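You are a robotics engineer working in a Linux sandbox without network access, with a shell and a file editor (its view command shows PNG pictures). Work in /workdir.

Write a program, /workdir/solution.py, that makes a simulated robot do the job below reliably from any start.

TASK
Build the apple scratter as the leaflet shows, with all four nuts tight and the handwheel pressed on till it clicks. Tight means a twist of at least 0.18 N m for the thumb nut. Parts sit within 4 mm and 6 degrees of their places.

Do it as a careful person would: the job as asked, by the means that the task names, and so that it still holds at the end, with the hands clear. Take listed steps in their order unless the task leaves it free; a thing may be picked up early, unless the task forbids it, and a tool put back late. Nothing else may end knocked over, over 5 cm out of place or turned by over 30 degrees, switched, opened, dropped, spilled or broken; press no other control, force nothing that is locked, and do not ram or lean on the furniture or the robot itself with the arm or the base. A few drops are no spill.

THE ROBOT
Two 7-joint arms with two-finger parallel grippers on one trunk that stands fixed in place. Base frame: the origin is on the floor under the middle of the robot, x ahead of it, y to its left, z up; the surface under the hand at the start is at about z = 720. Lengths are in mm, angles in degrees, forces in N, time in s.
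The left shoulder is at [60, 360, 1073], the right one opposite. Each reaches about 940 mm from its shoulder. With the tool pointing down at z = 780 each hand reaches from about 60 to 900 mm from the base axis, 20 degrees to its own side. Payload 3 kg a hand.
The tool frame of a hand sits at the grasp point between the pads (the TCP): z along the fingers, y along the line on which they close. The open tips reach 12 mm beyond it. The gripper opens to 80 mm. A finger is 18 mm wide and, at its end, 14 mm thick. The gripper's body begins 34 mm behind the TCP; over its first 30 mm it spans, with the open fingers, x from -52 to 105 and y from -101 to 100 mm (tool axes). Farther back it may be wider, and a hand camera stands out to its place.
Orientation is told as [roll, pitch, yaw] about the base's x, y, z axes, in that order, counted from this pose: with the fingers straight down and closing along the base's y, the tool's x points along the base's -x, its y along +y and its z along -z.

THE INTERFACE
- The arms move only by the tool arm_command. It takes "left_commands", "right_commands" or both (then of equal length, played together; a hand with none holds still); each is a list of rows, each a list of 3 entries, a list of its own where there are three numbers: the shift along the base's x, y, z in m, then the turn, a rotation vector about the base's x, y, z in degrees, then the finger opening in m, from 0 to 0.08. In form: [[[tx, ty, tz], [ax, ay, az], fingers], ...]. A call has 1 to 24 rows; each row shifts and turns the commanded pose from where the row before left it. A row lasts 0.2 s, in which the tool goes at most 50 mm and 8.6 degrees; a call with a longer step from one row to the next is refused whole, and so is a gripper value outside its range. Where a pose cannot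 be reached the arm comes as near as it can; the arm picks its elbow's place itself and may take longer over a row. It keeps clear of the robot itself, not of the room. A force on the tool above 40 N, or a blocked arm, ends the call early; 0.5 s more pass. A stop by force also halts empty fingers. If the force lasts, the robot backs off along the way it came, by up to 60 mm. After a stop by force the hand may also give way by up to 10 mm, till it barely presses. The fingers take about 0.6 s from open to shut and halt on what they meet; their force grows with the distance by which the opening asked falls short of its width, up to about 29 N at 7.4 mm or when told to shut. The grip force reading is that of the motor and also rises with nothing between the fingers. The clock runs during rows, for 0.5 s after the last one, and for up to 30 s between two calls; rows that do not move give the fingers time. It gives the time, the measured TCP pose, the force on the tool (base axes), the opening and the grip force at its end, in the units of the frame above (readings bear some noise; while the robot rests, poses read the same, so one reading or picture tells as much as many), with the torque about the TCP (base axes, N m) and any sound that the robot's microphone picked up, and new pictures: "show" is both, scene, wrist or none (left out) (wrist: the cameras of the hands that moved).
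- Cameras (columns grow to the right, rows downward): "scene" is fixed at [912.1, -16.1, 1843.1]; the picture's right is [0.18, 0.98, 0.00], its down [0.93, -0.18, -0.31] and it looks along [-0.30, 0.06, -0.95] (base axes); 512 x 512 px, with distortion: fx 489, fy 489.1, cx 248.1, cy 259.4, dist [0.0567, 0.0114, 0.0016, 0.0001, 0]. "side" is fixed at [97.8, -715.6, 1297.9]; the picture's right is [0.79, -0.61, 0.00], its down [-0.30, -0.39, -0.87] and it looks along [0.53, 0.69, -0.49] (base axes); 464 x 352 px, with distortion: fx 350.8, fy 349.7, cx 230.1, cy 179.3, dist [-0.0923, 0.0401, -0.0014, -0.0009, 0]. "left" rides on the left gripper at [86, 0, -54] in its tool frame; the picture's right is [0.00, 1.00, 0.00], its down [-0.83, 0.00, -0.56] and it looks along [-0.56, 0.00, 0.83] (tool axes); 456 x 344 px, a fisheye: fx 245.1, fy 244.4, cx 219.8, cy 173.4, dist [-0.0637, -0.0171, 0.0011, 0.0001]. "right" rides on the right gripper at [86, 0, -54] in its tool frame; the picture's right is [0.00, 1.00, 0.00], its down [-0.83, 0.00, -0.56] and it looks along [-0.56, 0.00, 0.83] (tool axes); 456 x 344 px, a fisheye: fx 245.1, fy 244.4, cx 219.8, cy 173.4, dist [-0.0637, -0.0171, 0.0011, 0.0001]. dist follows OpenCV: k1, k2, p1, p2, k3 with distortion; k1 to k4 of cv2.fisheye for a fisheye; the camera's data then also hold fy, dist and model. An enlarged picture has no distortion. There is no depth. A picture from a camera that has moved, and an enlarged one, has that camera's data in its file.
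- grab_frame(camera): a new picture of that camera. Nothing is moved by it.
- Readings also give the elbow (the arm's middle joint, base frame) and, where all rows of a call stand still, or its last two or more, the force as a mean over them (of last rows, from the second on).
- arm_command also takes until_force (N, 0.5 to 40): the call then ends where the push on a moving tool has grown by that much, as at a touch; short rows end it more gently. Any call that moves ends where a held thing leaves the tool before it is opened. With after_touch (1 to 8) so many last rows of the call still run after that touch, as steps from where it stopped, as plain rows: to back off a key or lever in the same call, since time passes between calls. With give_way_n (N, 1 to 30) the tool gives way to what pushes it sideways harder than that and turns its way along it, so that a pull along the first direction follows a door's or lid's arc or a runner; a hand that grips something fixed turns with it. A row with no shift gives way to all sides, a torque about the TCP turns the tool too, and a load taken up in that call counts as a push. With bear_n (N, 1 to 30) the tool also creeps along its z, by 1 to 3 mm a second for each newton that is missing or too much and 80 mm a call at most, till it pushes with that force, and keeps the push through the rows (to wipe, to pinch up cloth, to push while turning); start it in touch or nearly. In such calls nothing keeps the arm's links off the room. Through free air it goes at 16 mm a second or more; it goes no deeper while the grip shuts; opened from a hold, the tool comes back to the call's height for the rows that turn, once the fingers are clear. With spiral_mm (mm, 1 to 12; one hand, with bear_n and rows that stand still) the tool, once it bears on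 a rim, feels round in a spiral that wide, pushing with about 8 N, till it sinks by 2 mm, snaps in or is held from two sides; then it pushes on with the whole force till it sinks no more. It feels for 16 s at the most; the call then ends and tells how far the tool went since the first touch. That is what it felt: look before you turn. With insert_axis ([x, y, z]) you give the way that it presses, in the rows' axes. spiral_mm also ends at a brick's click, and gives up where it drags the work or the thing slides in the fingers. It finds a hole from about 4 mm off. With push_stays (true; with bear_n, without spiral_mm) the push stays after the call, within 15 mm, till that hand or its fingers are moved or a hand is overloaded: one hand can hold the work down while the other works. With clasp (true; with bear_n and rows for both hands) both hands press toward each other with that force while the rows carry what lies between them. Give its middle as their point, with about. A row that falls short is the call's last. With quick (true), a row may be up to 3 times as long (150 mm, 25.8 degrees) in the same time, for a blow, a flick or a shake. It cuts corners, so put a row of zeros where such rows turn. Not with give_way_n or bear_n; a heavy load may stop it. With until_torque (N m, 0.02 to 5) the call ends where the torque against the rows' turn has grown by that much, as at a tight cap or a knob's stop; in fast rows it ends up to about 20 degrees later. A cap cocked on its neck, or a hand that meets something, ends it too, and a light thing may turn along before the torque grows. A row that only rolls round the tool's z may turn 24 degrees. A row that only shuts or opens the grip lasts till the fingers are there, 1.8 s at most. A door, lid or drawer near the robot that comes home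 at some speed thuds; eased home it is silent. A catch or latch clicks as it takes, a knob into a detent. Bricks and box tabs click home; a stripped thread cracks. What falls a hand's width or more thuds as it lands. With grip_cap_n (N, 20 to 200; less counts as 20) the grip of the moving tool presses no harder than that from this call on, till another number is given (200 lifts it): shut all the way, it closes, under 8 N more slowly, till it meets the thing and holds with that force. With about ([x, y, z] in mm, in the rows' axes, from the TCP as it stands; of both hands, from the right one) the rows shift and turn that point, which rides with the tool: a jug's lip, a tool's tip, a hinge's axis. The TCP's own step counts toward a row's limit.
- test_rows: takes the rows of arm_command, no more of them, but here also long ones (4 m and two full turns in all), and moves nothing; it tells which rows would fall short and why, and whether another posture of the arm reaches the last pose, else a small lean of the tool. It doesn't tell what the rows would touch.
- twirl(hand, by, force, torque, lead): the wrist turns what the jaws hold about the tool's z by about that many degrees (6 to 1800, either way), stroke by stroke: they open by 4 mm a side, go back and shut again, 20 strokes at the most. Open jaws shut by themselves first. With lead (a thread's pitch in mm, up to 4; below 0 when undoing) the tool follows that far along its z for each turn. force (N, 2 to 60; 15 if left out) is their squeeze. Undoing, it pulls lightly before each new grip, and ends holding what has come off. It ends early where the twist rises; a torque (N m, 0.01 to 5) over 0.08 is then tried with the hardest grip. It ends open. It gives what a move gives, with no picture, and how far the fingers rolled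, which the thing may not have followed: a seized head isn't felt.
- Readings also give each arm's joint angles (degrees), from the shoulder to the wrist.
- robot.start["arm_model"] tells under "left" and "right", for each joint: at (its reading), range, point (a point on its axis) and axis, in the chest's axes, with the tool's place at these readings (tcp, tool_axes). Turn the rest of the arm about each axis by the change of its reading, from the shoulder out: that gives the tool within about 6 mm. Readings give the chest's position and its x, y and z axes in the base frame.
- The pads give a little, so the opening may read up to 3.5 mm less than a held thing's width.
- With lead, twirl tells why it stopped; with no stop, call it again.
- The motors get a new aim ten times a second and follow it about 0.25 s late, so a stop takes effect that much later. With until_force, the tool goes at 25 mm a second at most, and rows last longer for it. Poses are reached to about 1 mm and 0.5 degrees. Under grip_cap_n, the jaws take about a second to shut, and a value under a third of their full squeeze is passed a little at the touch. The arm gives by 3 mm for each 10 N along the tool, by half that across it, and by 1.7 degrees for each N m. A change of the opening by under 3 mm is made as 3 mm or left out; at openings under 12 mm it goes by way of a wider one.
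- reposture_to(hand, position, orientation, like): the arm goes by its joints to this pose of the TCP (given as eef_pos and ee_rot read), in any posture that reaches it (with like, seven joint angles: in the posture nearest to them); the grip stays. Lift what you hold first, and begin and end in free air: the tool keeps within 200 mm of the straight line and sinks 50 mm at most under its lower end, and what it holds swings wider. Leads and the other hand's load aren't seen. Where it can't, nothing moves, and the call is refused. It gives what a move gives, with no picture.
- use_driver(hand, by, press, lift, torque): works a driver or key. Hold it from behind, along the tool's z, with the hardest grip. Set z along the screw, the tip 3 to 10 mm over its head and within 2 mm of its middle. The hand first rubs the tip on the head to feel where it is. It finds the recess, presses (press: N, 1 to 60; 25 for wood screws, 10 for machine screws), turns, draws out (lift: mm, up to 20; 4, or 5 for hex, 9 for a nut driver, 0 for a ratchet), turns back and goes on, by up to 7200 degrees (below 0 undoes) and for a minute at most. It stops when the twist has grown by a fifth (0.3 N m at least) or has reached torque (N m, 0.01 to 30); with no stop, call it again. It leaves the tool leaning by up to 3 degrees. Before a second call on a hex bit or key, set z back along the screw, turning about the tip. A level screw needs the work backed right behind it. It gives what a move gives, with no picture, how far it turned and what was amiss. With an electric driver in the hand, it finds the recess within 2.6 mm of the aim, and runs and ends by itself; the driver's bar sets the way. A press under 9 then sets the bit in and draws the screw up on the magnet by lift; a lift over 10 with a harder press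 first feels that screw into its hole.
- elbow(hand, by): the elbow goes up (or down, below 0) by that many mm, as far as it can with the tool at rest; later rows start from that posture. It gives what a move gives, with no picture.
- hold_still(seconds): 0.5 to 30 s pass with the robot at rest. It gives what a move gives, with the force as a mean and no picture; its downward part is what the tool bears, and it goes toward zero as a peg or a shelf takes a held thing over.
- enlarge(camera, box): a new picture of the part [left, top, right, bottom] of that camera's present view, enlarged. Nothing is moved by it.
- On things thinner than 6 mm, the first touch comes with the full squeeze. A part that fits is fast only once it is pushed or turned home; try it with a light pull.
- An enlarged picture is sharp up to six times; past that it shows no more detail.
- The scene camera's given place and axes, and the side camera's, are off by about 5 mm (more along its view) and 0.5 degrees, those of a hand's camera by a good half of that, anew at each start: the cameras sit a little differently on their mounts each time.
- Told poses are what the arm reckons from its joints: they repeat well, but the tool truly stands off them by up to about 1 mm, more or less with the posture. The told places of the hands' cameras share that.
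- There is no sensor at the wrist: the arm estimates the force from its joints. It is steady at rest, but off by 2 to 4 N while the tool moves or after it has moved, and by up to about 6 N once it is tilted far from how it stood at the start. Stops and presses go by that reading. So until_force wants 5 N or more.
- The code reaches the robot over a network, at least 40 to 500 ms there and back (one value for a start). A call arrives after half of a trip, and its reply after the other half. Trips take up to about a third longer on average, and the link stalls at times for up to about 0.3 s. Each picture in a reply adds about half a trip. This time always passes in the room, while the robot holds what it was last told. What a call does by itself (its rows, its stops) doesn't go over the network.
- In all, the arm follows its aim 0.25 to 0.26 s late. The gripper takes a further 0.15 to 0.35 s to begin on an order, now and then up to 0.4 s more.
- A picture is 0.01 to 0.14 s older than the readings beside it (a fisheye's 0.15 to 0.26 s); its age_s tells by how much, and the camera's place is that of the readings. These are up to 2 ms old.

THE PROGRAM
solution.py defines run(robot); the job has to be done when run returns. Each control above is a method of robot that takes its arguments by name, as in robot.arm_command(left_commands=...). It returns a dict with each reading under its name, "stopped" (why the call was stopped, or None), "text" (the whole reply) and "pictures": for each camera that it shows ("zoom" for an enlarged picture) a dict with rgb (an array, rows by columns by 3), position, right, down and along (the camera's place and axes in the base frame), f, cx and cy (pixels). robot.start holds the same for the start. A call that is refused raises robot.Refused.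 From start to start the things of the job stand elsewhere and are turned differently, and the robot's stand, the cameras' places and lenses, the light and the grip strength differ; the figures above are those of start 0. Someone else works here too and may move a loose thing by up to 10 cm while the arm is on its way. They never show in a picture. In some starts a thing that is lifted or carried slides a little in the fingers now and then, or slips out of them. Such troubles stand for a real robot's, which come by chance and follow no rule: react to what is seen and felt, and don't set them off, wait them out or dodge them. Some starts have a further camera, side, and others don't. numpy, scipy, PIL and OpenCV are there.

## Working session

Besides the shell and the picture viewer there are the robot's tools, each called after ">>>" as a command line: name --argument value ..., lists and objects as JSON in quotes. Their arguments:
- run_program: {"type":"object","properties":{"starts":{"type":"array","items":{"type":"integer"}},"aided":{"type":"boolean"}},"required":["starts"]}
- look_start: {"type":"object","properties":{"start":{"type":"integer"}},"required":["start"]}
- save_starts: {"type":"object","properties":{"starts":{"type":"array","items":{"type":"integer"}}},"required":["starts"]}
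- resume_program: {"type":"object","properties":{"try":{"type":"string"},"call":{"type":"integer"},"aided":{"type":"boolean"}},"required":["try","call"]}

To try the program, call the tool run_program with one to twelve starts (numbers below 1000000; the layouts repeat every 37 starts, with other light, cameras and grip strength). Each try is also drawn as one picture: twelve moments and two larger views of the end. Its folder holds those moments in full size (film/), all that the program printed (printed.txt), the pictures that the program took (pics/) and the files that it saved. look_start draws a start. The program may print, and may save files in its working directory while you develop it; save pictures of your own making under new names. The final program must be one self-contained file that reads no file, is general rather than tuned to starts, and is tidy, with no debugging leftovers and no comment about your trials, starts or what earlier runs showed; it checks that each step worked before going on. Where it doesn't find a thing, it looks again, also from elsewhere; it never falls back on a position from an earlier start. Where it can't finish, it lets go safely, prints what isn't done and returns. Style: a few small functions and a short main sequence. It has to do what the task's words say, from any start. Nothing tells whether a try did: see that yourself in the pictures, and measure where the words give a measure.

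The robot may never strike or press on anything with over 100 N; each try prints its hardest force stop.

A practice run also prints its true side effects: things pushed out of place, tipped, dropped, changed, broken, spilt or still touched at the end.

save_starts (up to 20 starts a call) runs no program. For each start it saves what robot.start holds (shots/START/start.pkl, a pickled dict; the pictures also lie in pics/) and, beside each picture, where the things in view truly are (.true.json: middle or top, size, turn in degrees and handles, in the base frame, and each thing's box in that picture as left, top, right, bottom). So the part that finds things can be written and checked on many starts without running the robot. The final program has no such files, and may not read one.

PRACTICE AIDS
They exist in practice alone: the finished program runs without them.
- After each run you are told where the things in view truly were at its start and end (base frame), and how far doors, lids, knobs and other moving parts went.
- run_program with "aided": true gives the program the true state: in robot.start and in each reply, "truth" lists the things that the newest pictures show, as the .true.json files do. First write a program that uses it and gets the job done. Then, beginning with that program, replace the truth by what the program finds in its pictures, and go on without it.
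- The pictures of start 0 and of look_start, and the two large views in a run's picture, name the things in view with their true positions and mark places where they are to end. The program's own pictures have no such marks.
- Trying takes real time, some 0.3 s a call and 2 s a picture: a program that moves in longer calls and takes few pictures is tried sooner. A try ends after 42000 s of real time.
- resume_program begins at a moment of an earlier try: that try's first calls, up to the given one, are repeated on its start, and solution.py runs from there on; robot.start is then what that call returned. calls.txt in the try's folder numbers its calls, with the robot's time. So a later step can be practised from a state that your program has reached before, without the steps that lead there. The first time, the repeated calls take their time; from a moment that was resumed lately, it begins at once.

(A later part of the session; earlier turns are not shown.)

```bash
cd /workdir && ls -la . dev runs && cat dev/a_geo.py dev/b_shape.py dev/c_parts.py
```

```text
.:
total 80
drwxr-xr-x  8 agent agent  4096 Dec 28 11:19 .
drwxr-xr-x 22 root  root   4096 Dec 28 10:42 ..
drwxr-xr-x  2 agent agent  4096 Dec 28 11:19 __pycache__
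-rwxr-xr-x  1 agent agent   149 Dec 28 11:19 build.sh
drwxr-xr-x  2 agent agent  4096 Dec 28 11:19 dev
-rw-r--r--  1 agent agent   596 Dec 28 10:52 mont.py
drwxr-xr-x  2 agent agent  4096 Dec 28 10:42 pics
drwxr-xr-x  7 agent agent  4096 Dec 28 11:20 runs
drwxr-xr-x 39 agent agent  4096 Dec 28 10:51 shots
-rw-r--r--  1 agent agent 30552 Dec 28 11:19 solution.py
drwxr-xr-x  3 agent agent  4096 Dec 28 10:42 start0
-rw-r--r--  1 agent agent  1071 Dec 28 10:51 tab.py

dev:
total 80
drwxr-xr-x 2 agent agent 4096 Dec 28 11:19 .
drwxr-xr-x 8 agent agent 4096 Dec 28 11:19 ..
-rw-r--r-- 1 agent agent 1441 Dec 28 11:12 a_geo.py
-rw-r--r-- 1 agent agent 4575 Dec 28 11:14 b_shape.py
-rw-r--r-- 1 agent agent 3992 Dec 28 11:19 c_parts.py
-rw-r--r-- 1 agent agent 9600 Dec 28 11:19 d_edge.py
-rw-r--r-- 1 agent agent 2123 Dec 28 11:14 dv.py
-rw-r--r-- 1 agent agent 1528 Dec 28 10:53 e2.py
-rw-r--r-- 1 agent agent 2124 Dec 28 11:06 e3.py
-rw-r--r-- 1 agent agent 1520 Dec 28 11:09 e4.py
-rw-r--r-- 1 agent agent 4753 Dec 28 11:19 f_arm.py
-rw-r--r-- 1 agent agent 1610 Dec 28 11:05 ortho.py
-rw-r--r-- 1 agent agent 4473 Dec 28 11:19 x1.py
-rw-r--r-- 1 agent agent 1718 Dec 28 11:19 xdbg.py
-rw-r--r-- 1 agent agent 2864 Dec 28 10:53 xlib.py

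runs:
total 28
drwxr-xr-x 7 agent agent 4096 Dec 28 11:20 .
drwxr-xr-x 8 agent agent 4096 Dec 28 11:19 ..
drwxr-xr-x 4 agent agent 4096 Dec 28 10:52 003_start1
drwxr-xr-x 4 agent agent 4096 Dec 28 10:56 004_start1
drwxr-xr-x 4 agent agent 4096 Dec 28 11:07 005_start1
drwxr-xr-x 4 agent agent 4096 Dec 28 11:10 006_start1
drwxr-xr-x 4 agent agent 4096 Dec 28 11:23 007_start1
"""Builds the apple scratter of the leaflet. Lengths are in mm, angles in degrees, poses are 4 x 4 matrices."""
import itertools

import cv2
import numpy as np
from scipy.spatial import ConvexHull
from scipy.spatial.transform import Rotation

TABLE = 720.0
HANDS = ('left', 'right')
EX, EY, EZ = np.eye(3)


class Trouble(Exception):
    """A step did not work."""


# ---------------------------------------------------------------- poses

def pose(x=0, y=0, z=0, roll=0, pitch=0, yaw=0):
    m = np.eye(4)
    m[:3, :3] = Rotation.from_euler('xyz', [roll, pitch, yaw], degrees=True).as_matrix()
    m[:3, 3] = x, y, z
    return m


def inv(m):
    return np.linalg.inv(m)


def carry(m, points):
    return np.asarray(points, float) @ m[:3, :3].T + m[:3, 3]


def unit(v):
    return v / (np.linalg.norm(v, axis=-1, keepdims=True) + 1e-12)


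def nudge(step):
    """The pose that shifts by step[:3] and turns by the rotation vector step[3:]."""
    m = pose(*step[:3])
    m[:3, :3] = Rotation.from_rotvec(step[3:], degrees=True).as_matrix()
    return m


def as_step(m):
    return np.r_[m[:3, 3], Rotation.from_matrix(m[:3, :3]).as_rotvec(degrees=True)]


def heading(m):
    return np.degrees(np.arctan2(m[1, 0], m[0, 0]))


def tilt(m):
    return np.degrees(np.arccos(np.clip(m[2, 2], -1, 1)))


def raised(m, height):
    return pose(z=height) @ m


DOWN = pose(pitch=180)
MOUNT = pose(86.3, 0, -54.5, pitch=-34.23) @ pose(yaw=90)


# ---------------------------------------------------------------- shapes

class Shape:
    """Convex solids, and rows of edge points: place, direction, the normals of both faces, radius of the rounding."""

    def __init__(self, bevel=0.6, spacing=3.0):
        self.bevel, self.spacing = bevel, spacing
        self.hulls, self.rows, self.marks = [], [], []

    def along(self, a, b):
        n = max(1, round(np.linalg.norm(b - a) / self.spacing))
        return a + np.outer((np.arange(n) + 0.5) / n, b - a)

    @staticmethod
    def edge(points, direction, face_a, face_b, radius):
        columns = [np.broadcast_to(v, points.shape) for v in (points, direction, face_a, face_b)]
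        return np.column_stack(columns + [np.full(len(points), radius)])

    def solid(self, corners, edges=True):
        hull = ConvexHull(corners)
        self.hulls.append(hull)
        for i, j in itertools.combinations(range(len(hull.simplices)), 2) if edges else ():
            ends = np.intersect1d(hull.simplices[i], hull.simplices[j])
            a, b = hull.equations[[i, j], :3]
            if len(ends) == 2 and a @ b < 0.9:
                p, q = hull.points[ends]
                self.rows.append(self.edge(self.along(p, q), unit(q - p), a, b, self.bevel))
        return self

    def box(self, x, y, z, mirror='', edges=True):
        corners = np.array(list(itertools.product(x, y, z)), float)
        for sx, sy in itertools.product((1, -1)[:1 + ('x' in mirror)], (1, -1)[:1 + ('y' in mirror)]):
            self.solid(corners * [sx, sy, 1], edges)
        return self

    def ring(self, centre, axis, radius, side=1):
        """The rim of a round face that looks along axis; with side -1, of a hole in such a face."""
        u = unit(np.cross(axis, EY + 0.3 * EX))
        a = np.linspace(0, 2 * np.pi, max(24, round(2 * np.pi * radius / self.spacing)), endpoint=False)
        out = np.outer(np.cos(a), u) + np.outer(np.sin(a), np.cross(axis, u))
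        return self.edge(centre + radius * out, np.cross(axis, out), axis, side * out, self.bevel)

    def rod(self, a, b, radius):
        a, b = np.array(a, float), np.array(b, float)
        axis = unit(b - a)
        rim = self.ring(a, -axis, radius)
        corners = rim[np.linspace(0, len(rim), 12, endpoint=False).astype(int), :3]
        self.solid(np.vstack([corners, corners + b - a]), edges=False)
        self.rows += [rim, self.ring(b, axis, radius)]
        self.marks += [self.edge(self.along(a, b), side * axis, 0, 0, radius) for side in (1, -1)]
        return self

    def holes(self, places, z, radius):
        self.marks += [self.ring(np.array([x, y, z]), EZ, radius, -1) for x, y in places]
        return self

    def done(self):
        """Drops the edge points that lie buried or on a seam, and turns those in a nook outward."""
        planes = [np.unique(h.equations.round(5), axis=0) for h in self.hulls]
        most = max(map(len, planes))
        self.planes = np.array([np.vstack([p] + [p[:1]] * (most - len(p))) for p in planes], np.float32)
        self.corners = np.vstack([h.points for h in self.hulls])
        self.centre = (self.corners.min(0) + self.corners.max(0)) / 2
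        self.size = np.linalg.norm(self.corners - self.centre, axis=1).max()
        rows = np.vstack(self.rows + [np.zeros((0, 13))])
        p, a, b = rows[:, :3], rows[:, 6:9], rows[:, 9:12]
        over_a, over_b, over_both = (self.distance(p + 0.4 * d) < 0 for d in (a - b, b - a, a + b))
        nook = over_both & (over_a ^ over_b)
        a[nook & over_a] *= -1
        b[nook & over_b] *= -1
        rows[nook, 12] = 0
        self.rows = np.vstack([rows[nook | ~(over_a | over_b | over_both)]] + self.marks)
        return self

    def levels(self, points):
        return self.planes[..., :3] @ np.float32(points).T + self.planes[..., 3:]

    def distance(self, points):
        """How far the points lie outside the shape, at least; below zero inside it."""
        return self.levels(points).max(1).min(0)

    def blocks(self, points, eye):
        """Which of the lines from the points to the eye pass through the shape."""
        way = eye - points
        t = np.clip(((self.centre - points) * way).sum(1) / (way * way).sum(1), 0, 1)
        near = np.linalg.norm(points + t[:, None] * way - self.centre, axis=1) < self.size
        rate = self.planes[..., :3] @ np.float32(way[near]).T + 1e-6
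        t = -self.levels(points[near]) / rate
        near[near] = (np.where(rate < 0, t, 0).max(1).clip(0) < np.where(rate > 0, t, 1).min(1).clip(None, 1)).any(0)
        return near


# ---------------------------------------------------------------- the parts (origin: middle of the underside)

RODS = [(x, y) for x in (60, -60) for y in (80, -80)]
ROD_TOP = 160.5


def base_shape():
    s = Shape(0.3, 4).box((-82, 82), (-105, 105), (0, 15))
    s.box((44, 82), (-105, 105), (15, 18), 'x').box((-44, 44), (64, 105), (15, 18), 'y')
    s.bevel, s.spacing = 1.0, 2.5
    for x, y in RODS:
        s.rod((x, y, 18), (x, y, ROD_TOP), 3.95)
    return s.done()


def dish_shape():
    s = Shape(1.0).box((-41, 41), (-61, 61), (0, 3), edges=False)
    s.box((40, 42.5), (-56, 56), (3, 30), 'x', edges=False).box((-36, 36), (60, 62.5), (3, 30), 'y', edges=False)
    for sign, (out, along, half, length) in itertools.product((1, -1), ((EX, EY, 42.5, 54), (EY, EX, 62.5, 34))):
        for inset, z, side, up in ((0, 30, 1, 1), (2.8, 30, -1, 1), (1.2, 0, 1, -1)):
            middle = sign * (half - inset) * out + z * EZ
            line = s.along(middle - length * along, middle + length * along)
            s.marks.append(s.edge(line, along, up * EZ, side * sign * out, 1.0))
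    return s.done()


def cheek_shape():
    s = Shape().box((-10, 10), (-95, 95), (0, 41.5)).box((-10, 10), (-33.5, 33.5), (41.5, 78.5))
    s.box((-10, 10), (13, 33.5), (78.5, 100), 'y').box((-5.5, 10), (33.5, 42.5), (41.5, 100), 'y')
    return s.box((-10, 10), (42.5, 95), (41.5, 100), 'y').holes([(0, 80), (0, -80)], 100, 4.5).done()


def bush_shape():
    s = Shape(0.8, 1.2).box((-10.5, 10.5), (-12.2, 12.2), (4.5, 14)).box((-10.5, 10.5), (5.5, 12.2), (14, 26), 'y')
    return s.box((10.5, 13), (-16, 16), (0, 14), 'x').box((10.5, 13), (5.5, 16), (14, 26), 'xy').done()


def board_shape():
    return Shape(0.6, 2.5).box((-53.5, 53.5), (-4, 4), (0, 59)).box((-48.5, 48.5), (-4, 4), (59, 80)).done()


def drum_shape():
    """The origin lies on the axle, in the middle of the barrel."""
    s = Shape(0.6, 2.5)
    for a, b, radius in ((-78, -46, 4.9), (-46, 46, 27), (46, 80.5, 4.9), (80.5, 89.5, 9), (89.5, 110, 4.9)):
        s.rod((a, 0, 0), (b, 0, 0), radius)
    return s.done()


def rail_shape():
    return Shape(0.7).box((-10, 10), (-95, 95), (0, 22)).holes([(0, 80), (0, -80)], 22, 4.5).done()


def hopper_shape():
    s = Shape(0.6, 4).box((-71, 71), (-95, 95), (0, 8)).holes(RODS, 8, 4.7)
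    levels = ((45, 36.5, 8), (63.5, 38.2, 62))
    for side in (1, -1):
        s.solid([(end * x, side * (y - wall), z) for end in (1, -1) for wall in (0, 5.2) for x, y, z in levels])
        s.solid([(side * (x - wall), end * (y - 5.2), z) for end in (1, -1) for wall in (0, 5.2) for x, y, z in levels])
    return s.done()


def nut_shape():
    return Shape(0.3, 1.5).rod((0, 0, 0), (0, 0, 9), 9.4).rod((0, 0, 9), (0, 0, 22), 13.2).holes([(0, 0)], 22, 4.2).done()


def wheel_shape():
    s = Shape(0.6, 2).rod((0, 0, 0), (0, 0, 27.5), 13).holes([(0, 0)], 27.5, 5.5)
    s.bevel = 3.0
    s.rod((0, 0, 0), (0, 0, 10), 58).holes([(0, 0)], 10, 48)
    return s.rod((49.5, 0, 30), (49.5, 0, 52), 8).done()


SHAPES = dict(base=base_shape(), dish=dish_shape(), cheek=cheek_shape(), bush=bush_shape(), board=board_shape(),
              drum=drum_shape(), rail=rail_shape(), hopper=hopper_shape(), nut=nut_shape(), wheel=wheel_shape())


def hand_shapes(grow):
    finger = Shape().box((-9 - grow, 9 + grow), (-grow, 13.5 + grow), (-10, 10 + grow), edges=False)
    finger.solid([(x, y, z) for x in (-11 - grow, 11 + grow)
                  for z, inner, outer in ((-10, 8, 14), (-26, 9, 25), (-36, 9, 25))
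                  for y in (inner - grow, outer + grow)], edges=False)
    body = Shape().solid([(side * (x + grow), y, z) for side in (1, -1) for y in (-101, 101)
                          for x, z in ((17, -35 + grow), (23, -60), (30, -125))], edges=False)
    return finger.done(), body.done()


HAND_OUTLINE = hand_shapes(3.0)


def gripper(gap, shapes):
    finger, body = shapes
    return [(finger, pose(y=gap / 2)), (finger, pose(y=-gap / 2, yaw=180)), (body, np.eye(4))]
```

```bash
cd /workdir && cat dev/d_edge.py dev/f_arm.py
```

```text
# ---------------------------------------------------------------- fitting shapes to pictures

class Item:
    """Shapes fixed in one frame whose pose is fitted; spread tells how far its six freedoms may go from the guess."""

    def __init__(self, members, where, spread):
        self.members, self.pose, self.guess = members, where.copy(), where.copy()
        self.spread = np.array(spread, float)
        self.match = self.seen = 0.0

    @property
    def bodies(self):
        return [(shape, self.pose @ at) for shape, at in self.members]


def single(kind, where, spread):
    return Item([(SHAPES[kind], np.eye(4))], where, spread)


class View:
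    """A picture with its lens, and the camera's pose corrected by the mount's error."""

    def __init__(self, picture, mount_error=None, gap=None):
        self.lens = {k: v for k, v in picture.items() if k != 'rgb'}
        self.rgb = cv2.GaussianBlur(np.float32(picture['rgb']), (0, 0), 0.7)
        self.told = np.eye(4)
        self.told[:3] = np.column_stack([picture[k] for k in ('right', 'down', 'along', 'position')])
        self.told[:3, :3] = Rotation.from_matrix(self.told[:3, :3]).as_matrix()
        self.mount_error = mount_error or Item([], np.eye(4), np.zeros(6))
        self.tool = self.told @ inv(MOUNT)
        self.own = [] if gap is None else [(shape, self.tool @ at) for shape, at in gripper(gap, HAND_OUTLINE)]

    @property
    def pose(self):
        return self.told @ self.mount_error.pose

    def project(self, points):
        x, y, z = np.moveaxis(carry(inv(self.pose), points), -1, 0)
        lens, z_ahead = self.lens, np.maximum(z, 1e-3)
        if lens.get('model') == 'fisheye':
            r = np.hypot(x, y) + 1e-9
            angle = np.minimum(np.arctan2(r, z), 1.4)
            bent = angle * np.polyval(np.r_[lens['dist'][::-1], 1], angle ** 2)
            a, b = bent * x / r, bent * y / r
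        else:
            a, b = np.clip(x / z_ahead, -3, 3), np.clip(y / z_ahead, -3, 3)
            if 'dist' in lens:
                k1, k2, p1, p2, k3 = lens['dist']
                r2 = a * a + b * b
                g = 1 + r2 * (k1 + r2 * (k2 + r2 * k3))
                a, b = a * g + 2 * p1 * a * b + p2 * (r2 + 2 * a * a), b * g + p1 * (r2 + 2 * b * b) + 2 * p2 * a * b
        return np.float32(np.stack([lens['f'] * a + lens['cx'], lens.get('fy', lens['f']) * b + lens['cy']], -1))

    def shows(self, points, margin=3):
        pixels = self.project(points)
        inside = ((pixels > margin) & (pixels < np.array(self.rgb.shape[1::-1]) - 1 - margin)).all(-1)
        ahead = unit(points - self.pose[:3, 3]) @ self.pose[:3, 2]
        return inside & (ahead > 0.55)

    def clear(self, points, bodies):
        """Which points are in the picture with none of the bodies in front of them."""
        good = self.shows(points)
        for shape, where in self.own + list(bodies):
            back = inv(where)
            good[good] = ~shape.blocks(carry(back, points[good]), carry(back, self.pose[:3, 3]))
        return good

    def sample(self, points, image=None):
        """The picture's values at a two-dimensional array of points."""
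        pixels = self.project(points)
        return cv2.remap(self.rgb if image is None else image, pixels[..., 0], pixels[..., 1], cv2.INTER_LINEAR,
                         borderMode=cv2.BORDER_REPLICATE)


def outline(view, shape, where, bodies):
    """The shape's edge points that the view shows, their directions and the directions across them."""
    rows = shape.rows
    p, t, a, b, radius = rows[:, :3], rows[:, 3:6], rows[:, 6:9], rows[:, 9:12], rows[:, 12:]
    sight = unit(carry(inv(where), view.pose[:3, 3]) - p)
    across = np.cross(t, sight)
    steep = np.linalg.norm(across, axis=1) > 0.25
    across = unit(across) * np.where((across * (a + b)).sum(1) < 0, -1, 1)[:, None]
    facing = np.sort([(a * sight).sum(1), (b * sight).sum(1)], axis=0)
    crease = facing[0] > 0
    out = np.where(crease[:, None], unit(a + b), across)
    p = p + radius * (out - a - b)
    keep = steep & ((facing[1] > 0.05) & ~(crease & (facing[0] < 0.12)) | ~a.any(1))
    keep[keep] = view.clear(carry(where, (p + (0.25 + 0.6 * radius * a.any(1)[:, None]) * out)[keep]), bodies)
    turn = where[:3, :3].T
    return carry(where, p[keep]), t[keep] @ turn, across[keep] @ turn


class Edges:
    """The edges that a picture shows across each point of an item's outline, within reach."""

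    def __init__(self, view, item, bodies, reach):
        self.view, self.item = view, item
        self.points, along, self.across = map(np.vstack, zip(*(outline(view, *b, bodies) for b in item.bodies)))
        self.count = len(self.points)
        if not self.count:
            return
        self.pixel = np.median(np.linalg.norm(self.points - view.pose[:3, 3], axis=1)) / view.lens['f']
        self.pixel = max(self.pixel, 0.2)
        self.step = 0.6 * self.pixel
        half = int(reach / self.step) + 6
        self.offsets = np.arange(-half, half + 1) * self.step
        line = self.points[:, None] + self.offsets[:, None] * self.across[:, None]
        colour = sum(view.sample(line + k * self.pixel * along[:, None]) for k in (-1.5, 0, 1.5)) / 3
        slope = cv2.Sobel(cv2.GaussianBlur(colour, (7, 1), 1.0), cv2.CV_32F, 1, 0, ksize=1)
        slope = np.sqrt((slope ** 2).sum(2) + 3 * slope.var(2) * 3)
        left, mid, right = slope[:, :-2], slope[:, 1:-1], slope[:, 2:]
        contrast = (mid / (cv2.blur(colour.mean(2), (9, 1))[:, 1:-1] + 30)) ** 2
        self.strength = np.where((mid > left) & (mid >= right), contrast / (contrast + 0.05 ** 2), 0)
        self.strength[:, :2] = self.strength[:, -2:] = 0
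        shift = 0.5 * (right - left) / np.maximum(2 * mid - left - right, 1e-6)
        self.places = self.offsets[1:-1] + shift.clip(-0.5, 0.5) * self.step

    def rates(self, frame):
        """How fast each point moves across its edge as the given frame is nudged."""
        p, m = carry(inv(frame), self.points), self.across @ frame[:3, :3]
        return np.c_[m, np.radians(np.cross(p, m))]

    def nearest(self, offsets, width):
        """For each point the best edge near the given offset, and how good it is."""
        worth = self.strength * np.exp(-0.5 * ((self.places - offsets[:, None]) / width) ** 2)
        index = np.arange(self.count), worth.argmax(1)
        return self.places[index], worth[index]

    def agreement(self, steps, width):
        """How well the outline would lie on edges after each of these steps of the item."""
        reach = int(2.5 * width / self.step) + 1
        soft = np.max([np.roll(self.strength, k, 1) * np.exp(-0.5 * (k * self.step / width) ** 2)
                       for k in range(-reach, reach + 1)], axis=0)
        soft -= soft.mean(1, keepdims=True)
        soft[:, [0, -1]] = 0
        some = np.arange(0, self.count, 1 + self.count // 250)
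        index = np.float32(self.rates(self.item.pose)[some] / self.step) @ np.float32(steps.T) + soft.shape[1] / 2
        index = index.astype(np.int32).clip(0, soft.shape[1] - 1)
        return np.take_along_axis(soft[some], index, 1).mean(0) * self.count


def gather(views, items, others, reach):
    bodies = [b for item in items for b in item.bodies] + list(others)
    found = (Edges(view, item, bodies, reach) for view in views for item in items)
    return [e for e in found if e.count]


def search(views, item, others, ranges, grain=0.7):
    """Moves the item to the best pose on a grid that spans ranges (mm and degrees) around it."""
    arm = np.r_[1, 1, 1, [np.radians(max(shape.size for shape, _ in item.members))] * 3]
    axes = [np.linspace(-r, r, 1 + 2 * int(np.ceil(r * k / grain))) for r, k in zip(ranges, arm)]
    steps = np.stack(np.meshgrid(*axes), -1).reshape(-1, 6)
    sets = gather(views, [item], others, np.linalg.norm(ranges * arm) + 1)
    if sets:
        score = sum(e.agreement(steps, max(0.7 * grain, e.pixel)) for e in sets)
        item.pose = item.pose @ nudge(steps[score.argmax()])


def refine(views, items, others=(), mounts=(), rounds=(1.0, 0.5)):
    """Fits the items' poses, and the given mounts' errors, so that the outlines lie on the pictures' edges."""
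    unknown = list(items) + list(mounts)
    sets = []
    for width in rounds:
        sets = gather(views, items, others, 3 * width + 0.5)
        rates = [np.hstack([e.rates(u.pose) if u is e.item else
                            -e.rates(e.view.pose) if u is e.view.mount_error else np.zeros((e.count, 6))
                            for u in unknown]) for e in sets]
        firm = np.concatenate([1 / (u.spread + 1e-3) ** 2 for u in unknown])
        home = np.concatenate([as_step(inv(u.pose) @ u.guess) for u in unknown])
        step = np.zeros(len(firm))
        for narrow in (1, 1, 0.8, 0.7, 0.6, 0.6):
            matrix, vector = np.diag(firm), firm * home
            for e, rate in zip(sets, rates):
                place, worth = e.nearest(rate @ step, max(width * narrow, 0.9 * e.pixel))
                weighted = rate.T * worth / (0.5 + 1.5 * e.pixel) ** 2
                matrix, vector = matrix + weighted @ rate, vector + weighted @ place
            step = np.linalg.solve(matrix, vector)
        for u, part in zip(unknown, step.reshape(-1, 6)):
            u.pose = u.pose @ nudge(part)
    for item in items:
        worth = [e.nearest(rate @ step, max(0.4, e.pixel))[1] for e, rate in zip(sets, rates) if e.item is item]
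        item.seen = sum(map(len, worth)) / sum(len(shape.rows) for shape, _ in item.members)
        item.match = np.concatenate(worth).mean() if worth else 0.0


# ---------------------------------------------------------------- the arms

def split(tool):
    """A tool pose as its place, its lean from straight down (a level rotation vector) and its yaw."""
    axis = np.cross(-EZ, tool[:3, 2])
    lean = unit(axis) * np.degrees(np.arccos(np.clip(-tool[2, 2], -1, 1)))
    return np.r_[tool[:3, 3], lean[:2], heading(inv(nudge(np.r_[0, 0, 0, lean])) @ tool @ DOWN)]


def join(v):
    return nudge(np.r_[v[:5], 0]) @ pose(yaw=v[5]) @ DOWN


class Link:
    """The robot and its latest readings."""

    def __init__(self, robot):
        self.robot, self.readings = robot, dict(robot.start)

    def call(self, name, **arguments):
        reply = getattr(self.robot, name)(**arguments)
        self.readings.update(reply)
        return reply


class Arm:
    def __init__(self, link, name):
        self.link, self.name = link, name
        self.side = 1 if name == 'left' else -1
        model = link.robot.start['arm_model'][name]
        self.shoulder = np.add(model['point'][0], link.robot.start['chest position'])
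        self.lens = link.robot.start['pictures'][name]
        self.mount_error = Item([], np.eye(4), (3, 3, 3, 0.4, 0.4, 0.4))
        self.opening = self.read('finger_gap')

    def read(self, what):
        return self.link.readings[f'{self.name}_{what}']

    @property
    def tool(self):
        return pose(*self.read('eef_pos'), *self.read('ee_rot')) @ DOWN

    def wound(self, tool):
        """The tool's pose split up, with the yaw counted within the last joint's range; and that joint's angle."""
        v = split(tool)
        bearing = np.degrees(np.arctan2(*(v[:2] - self.shoulder[:2])[::-1]))
        twist = (self.side * (v[5] - bearing) + 225) % 360 - 225
        v[5] = bearing + self.side * twist
        return v, twist

    def path(self, start, goal, pace=40.0):
        a, b = self.wound(start)[0], self.wound(goal)[0]
        turn = np.linalg.norm(b[3:5] - a[3:5]) + abs(b[5] - a[5])
        n = int(np.ceil(max(np.linalg.norm(b[:3] - a[:3]) / pace, turn / 8, 1)))
        shares = np.arange(1, n + 1) / n if n < 3 else np.r_[(np.arange(n) + 0.5) / n, 1]
        return [join(a + share * (b - a)) for share in shares]

    def rows(self, poses, start=None):
        poses = [self.tool if start is None else start] + list(poses)
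        return [[((b[:3, 3] - a[:3, 3]) / 1000).tolist(), as_step(b @ inv(a))[3:].tolist(), self.opening / 1000]
                for a, b in zip(poses, poses[1:])]

    def send(self, poses, **options):
        """Runs through the poses; tells why the arm stopped early, if it did."""
        rows = self.rows(poses)
        for first in range(0, len(rows), 24):
            reply = self.link.call('arm_command', **{self.name + '_commands': rows[first:first + 24]}, **options)
            if reply['stopped']:
                return reply['stopped']
        return None

    def go(self, *goals, pace=40.0, rest=1, **options):
        poses = [self.tool]
        for goal in goals:
            poses += self.path(poses[-1], goal, pace)
        return self.send(poses[1:] + poses[-1:] * rest, **options)

    def settle(self, goal, within=0.35, tries=4):
        """Brings the tool to the goal closely; a fading shake frees the joints from their friction."""
        for _ in range(tries):
            error = as_step(inv(goal) @ self.tool)
            if np.abs(error[:3]).max() < within and np.abs(error[3:]).max() < 0.6 * within:
                return
            shake = [goal @ nudge(k * np.array([1.2, 1.2, 0, 0.4, 0.4, 0.7])) for k in (1, -0.75, 0.5, -0.3, 0.15, 0, 0)]
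            self.send(self.path(self.tool, goal, 10) + shake)

    def fingers(self, opening, **options):
        self.opening = opening
        self.send([self.tool] * 3, **options)
        return self.read('finger_gap')

    def look(self, points=None):
        """A picture of the hand's camera; enlarged around the points, if there are any."""
        gap = self.read('finger_gap')
        if points is None:
            return View(self.link.call('grab_frame', camera=self.name)['pictures'][self.name], self.mount_error, gap)
        camera = self.tool @ MOUNT
        wide = View({**self.lens, **dict(zip(('right', 'down', 'along', 'position'), camera[:3].T))}, self.mount_error)
        pixels, size = wide.project(points), np.array(wide.rgb.shape[1::-1])
        low, high = pixels.min(0).clip(0, size), pixels.max(0).clip(0, size)
        half = np.clip((high - low).max() / 2 + 6, 38, size[1] / 2)
        middle = np.clip((low + high) / 2, half, size - half)
        box = np.r_[middle - half, middle + half].astype(int).tolist()
        return View(self.link.call('enlarge', camera=self.name, box=box)['pictures']['zoom'], self.mount_error, gap)
```

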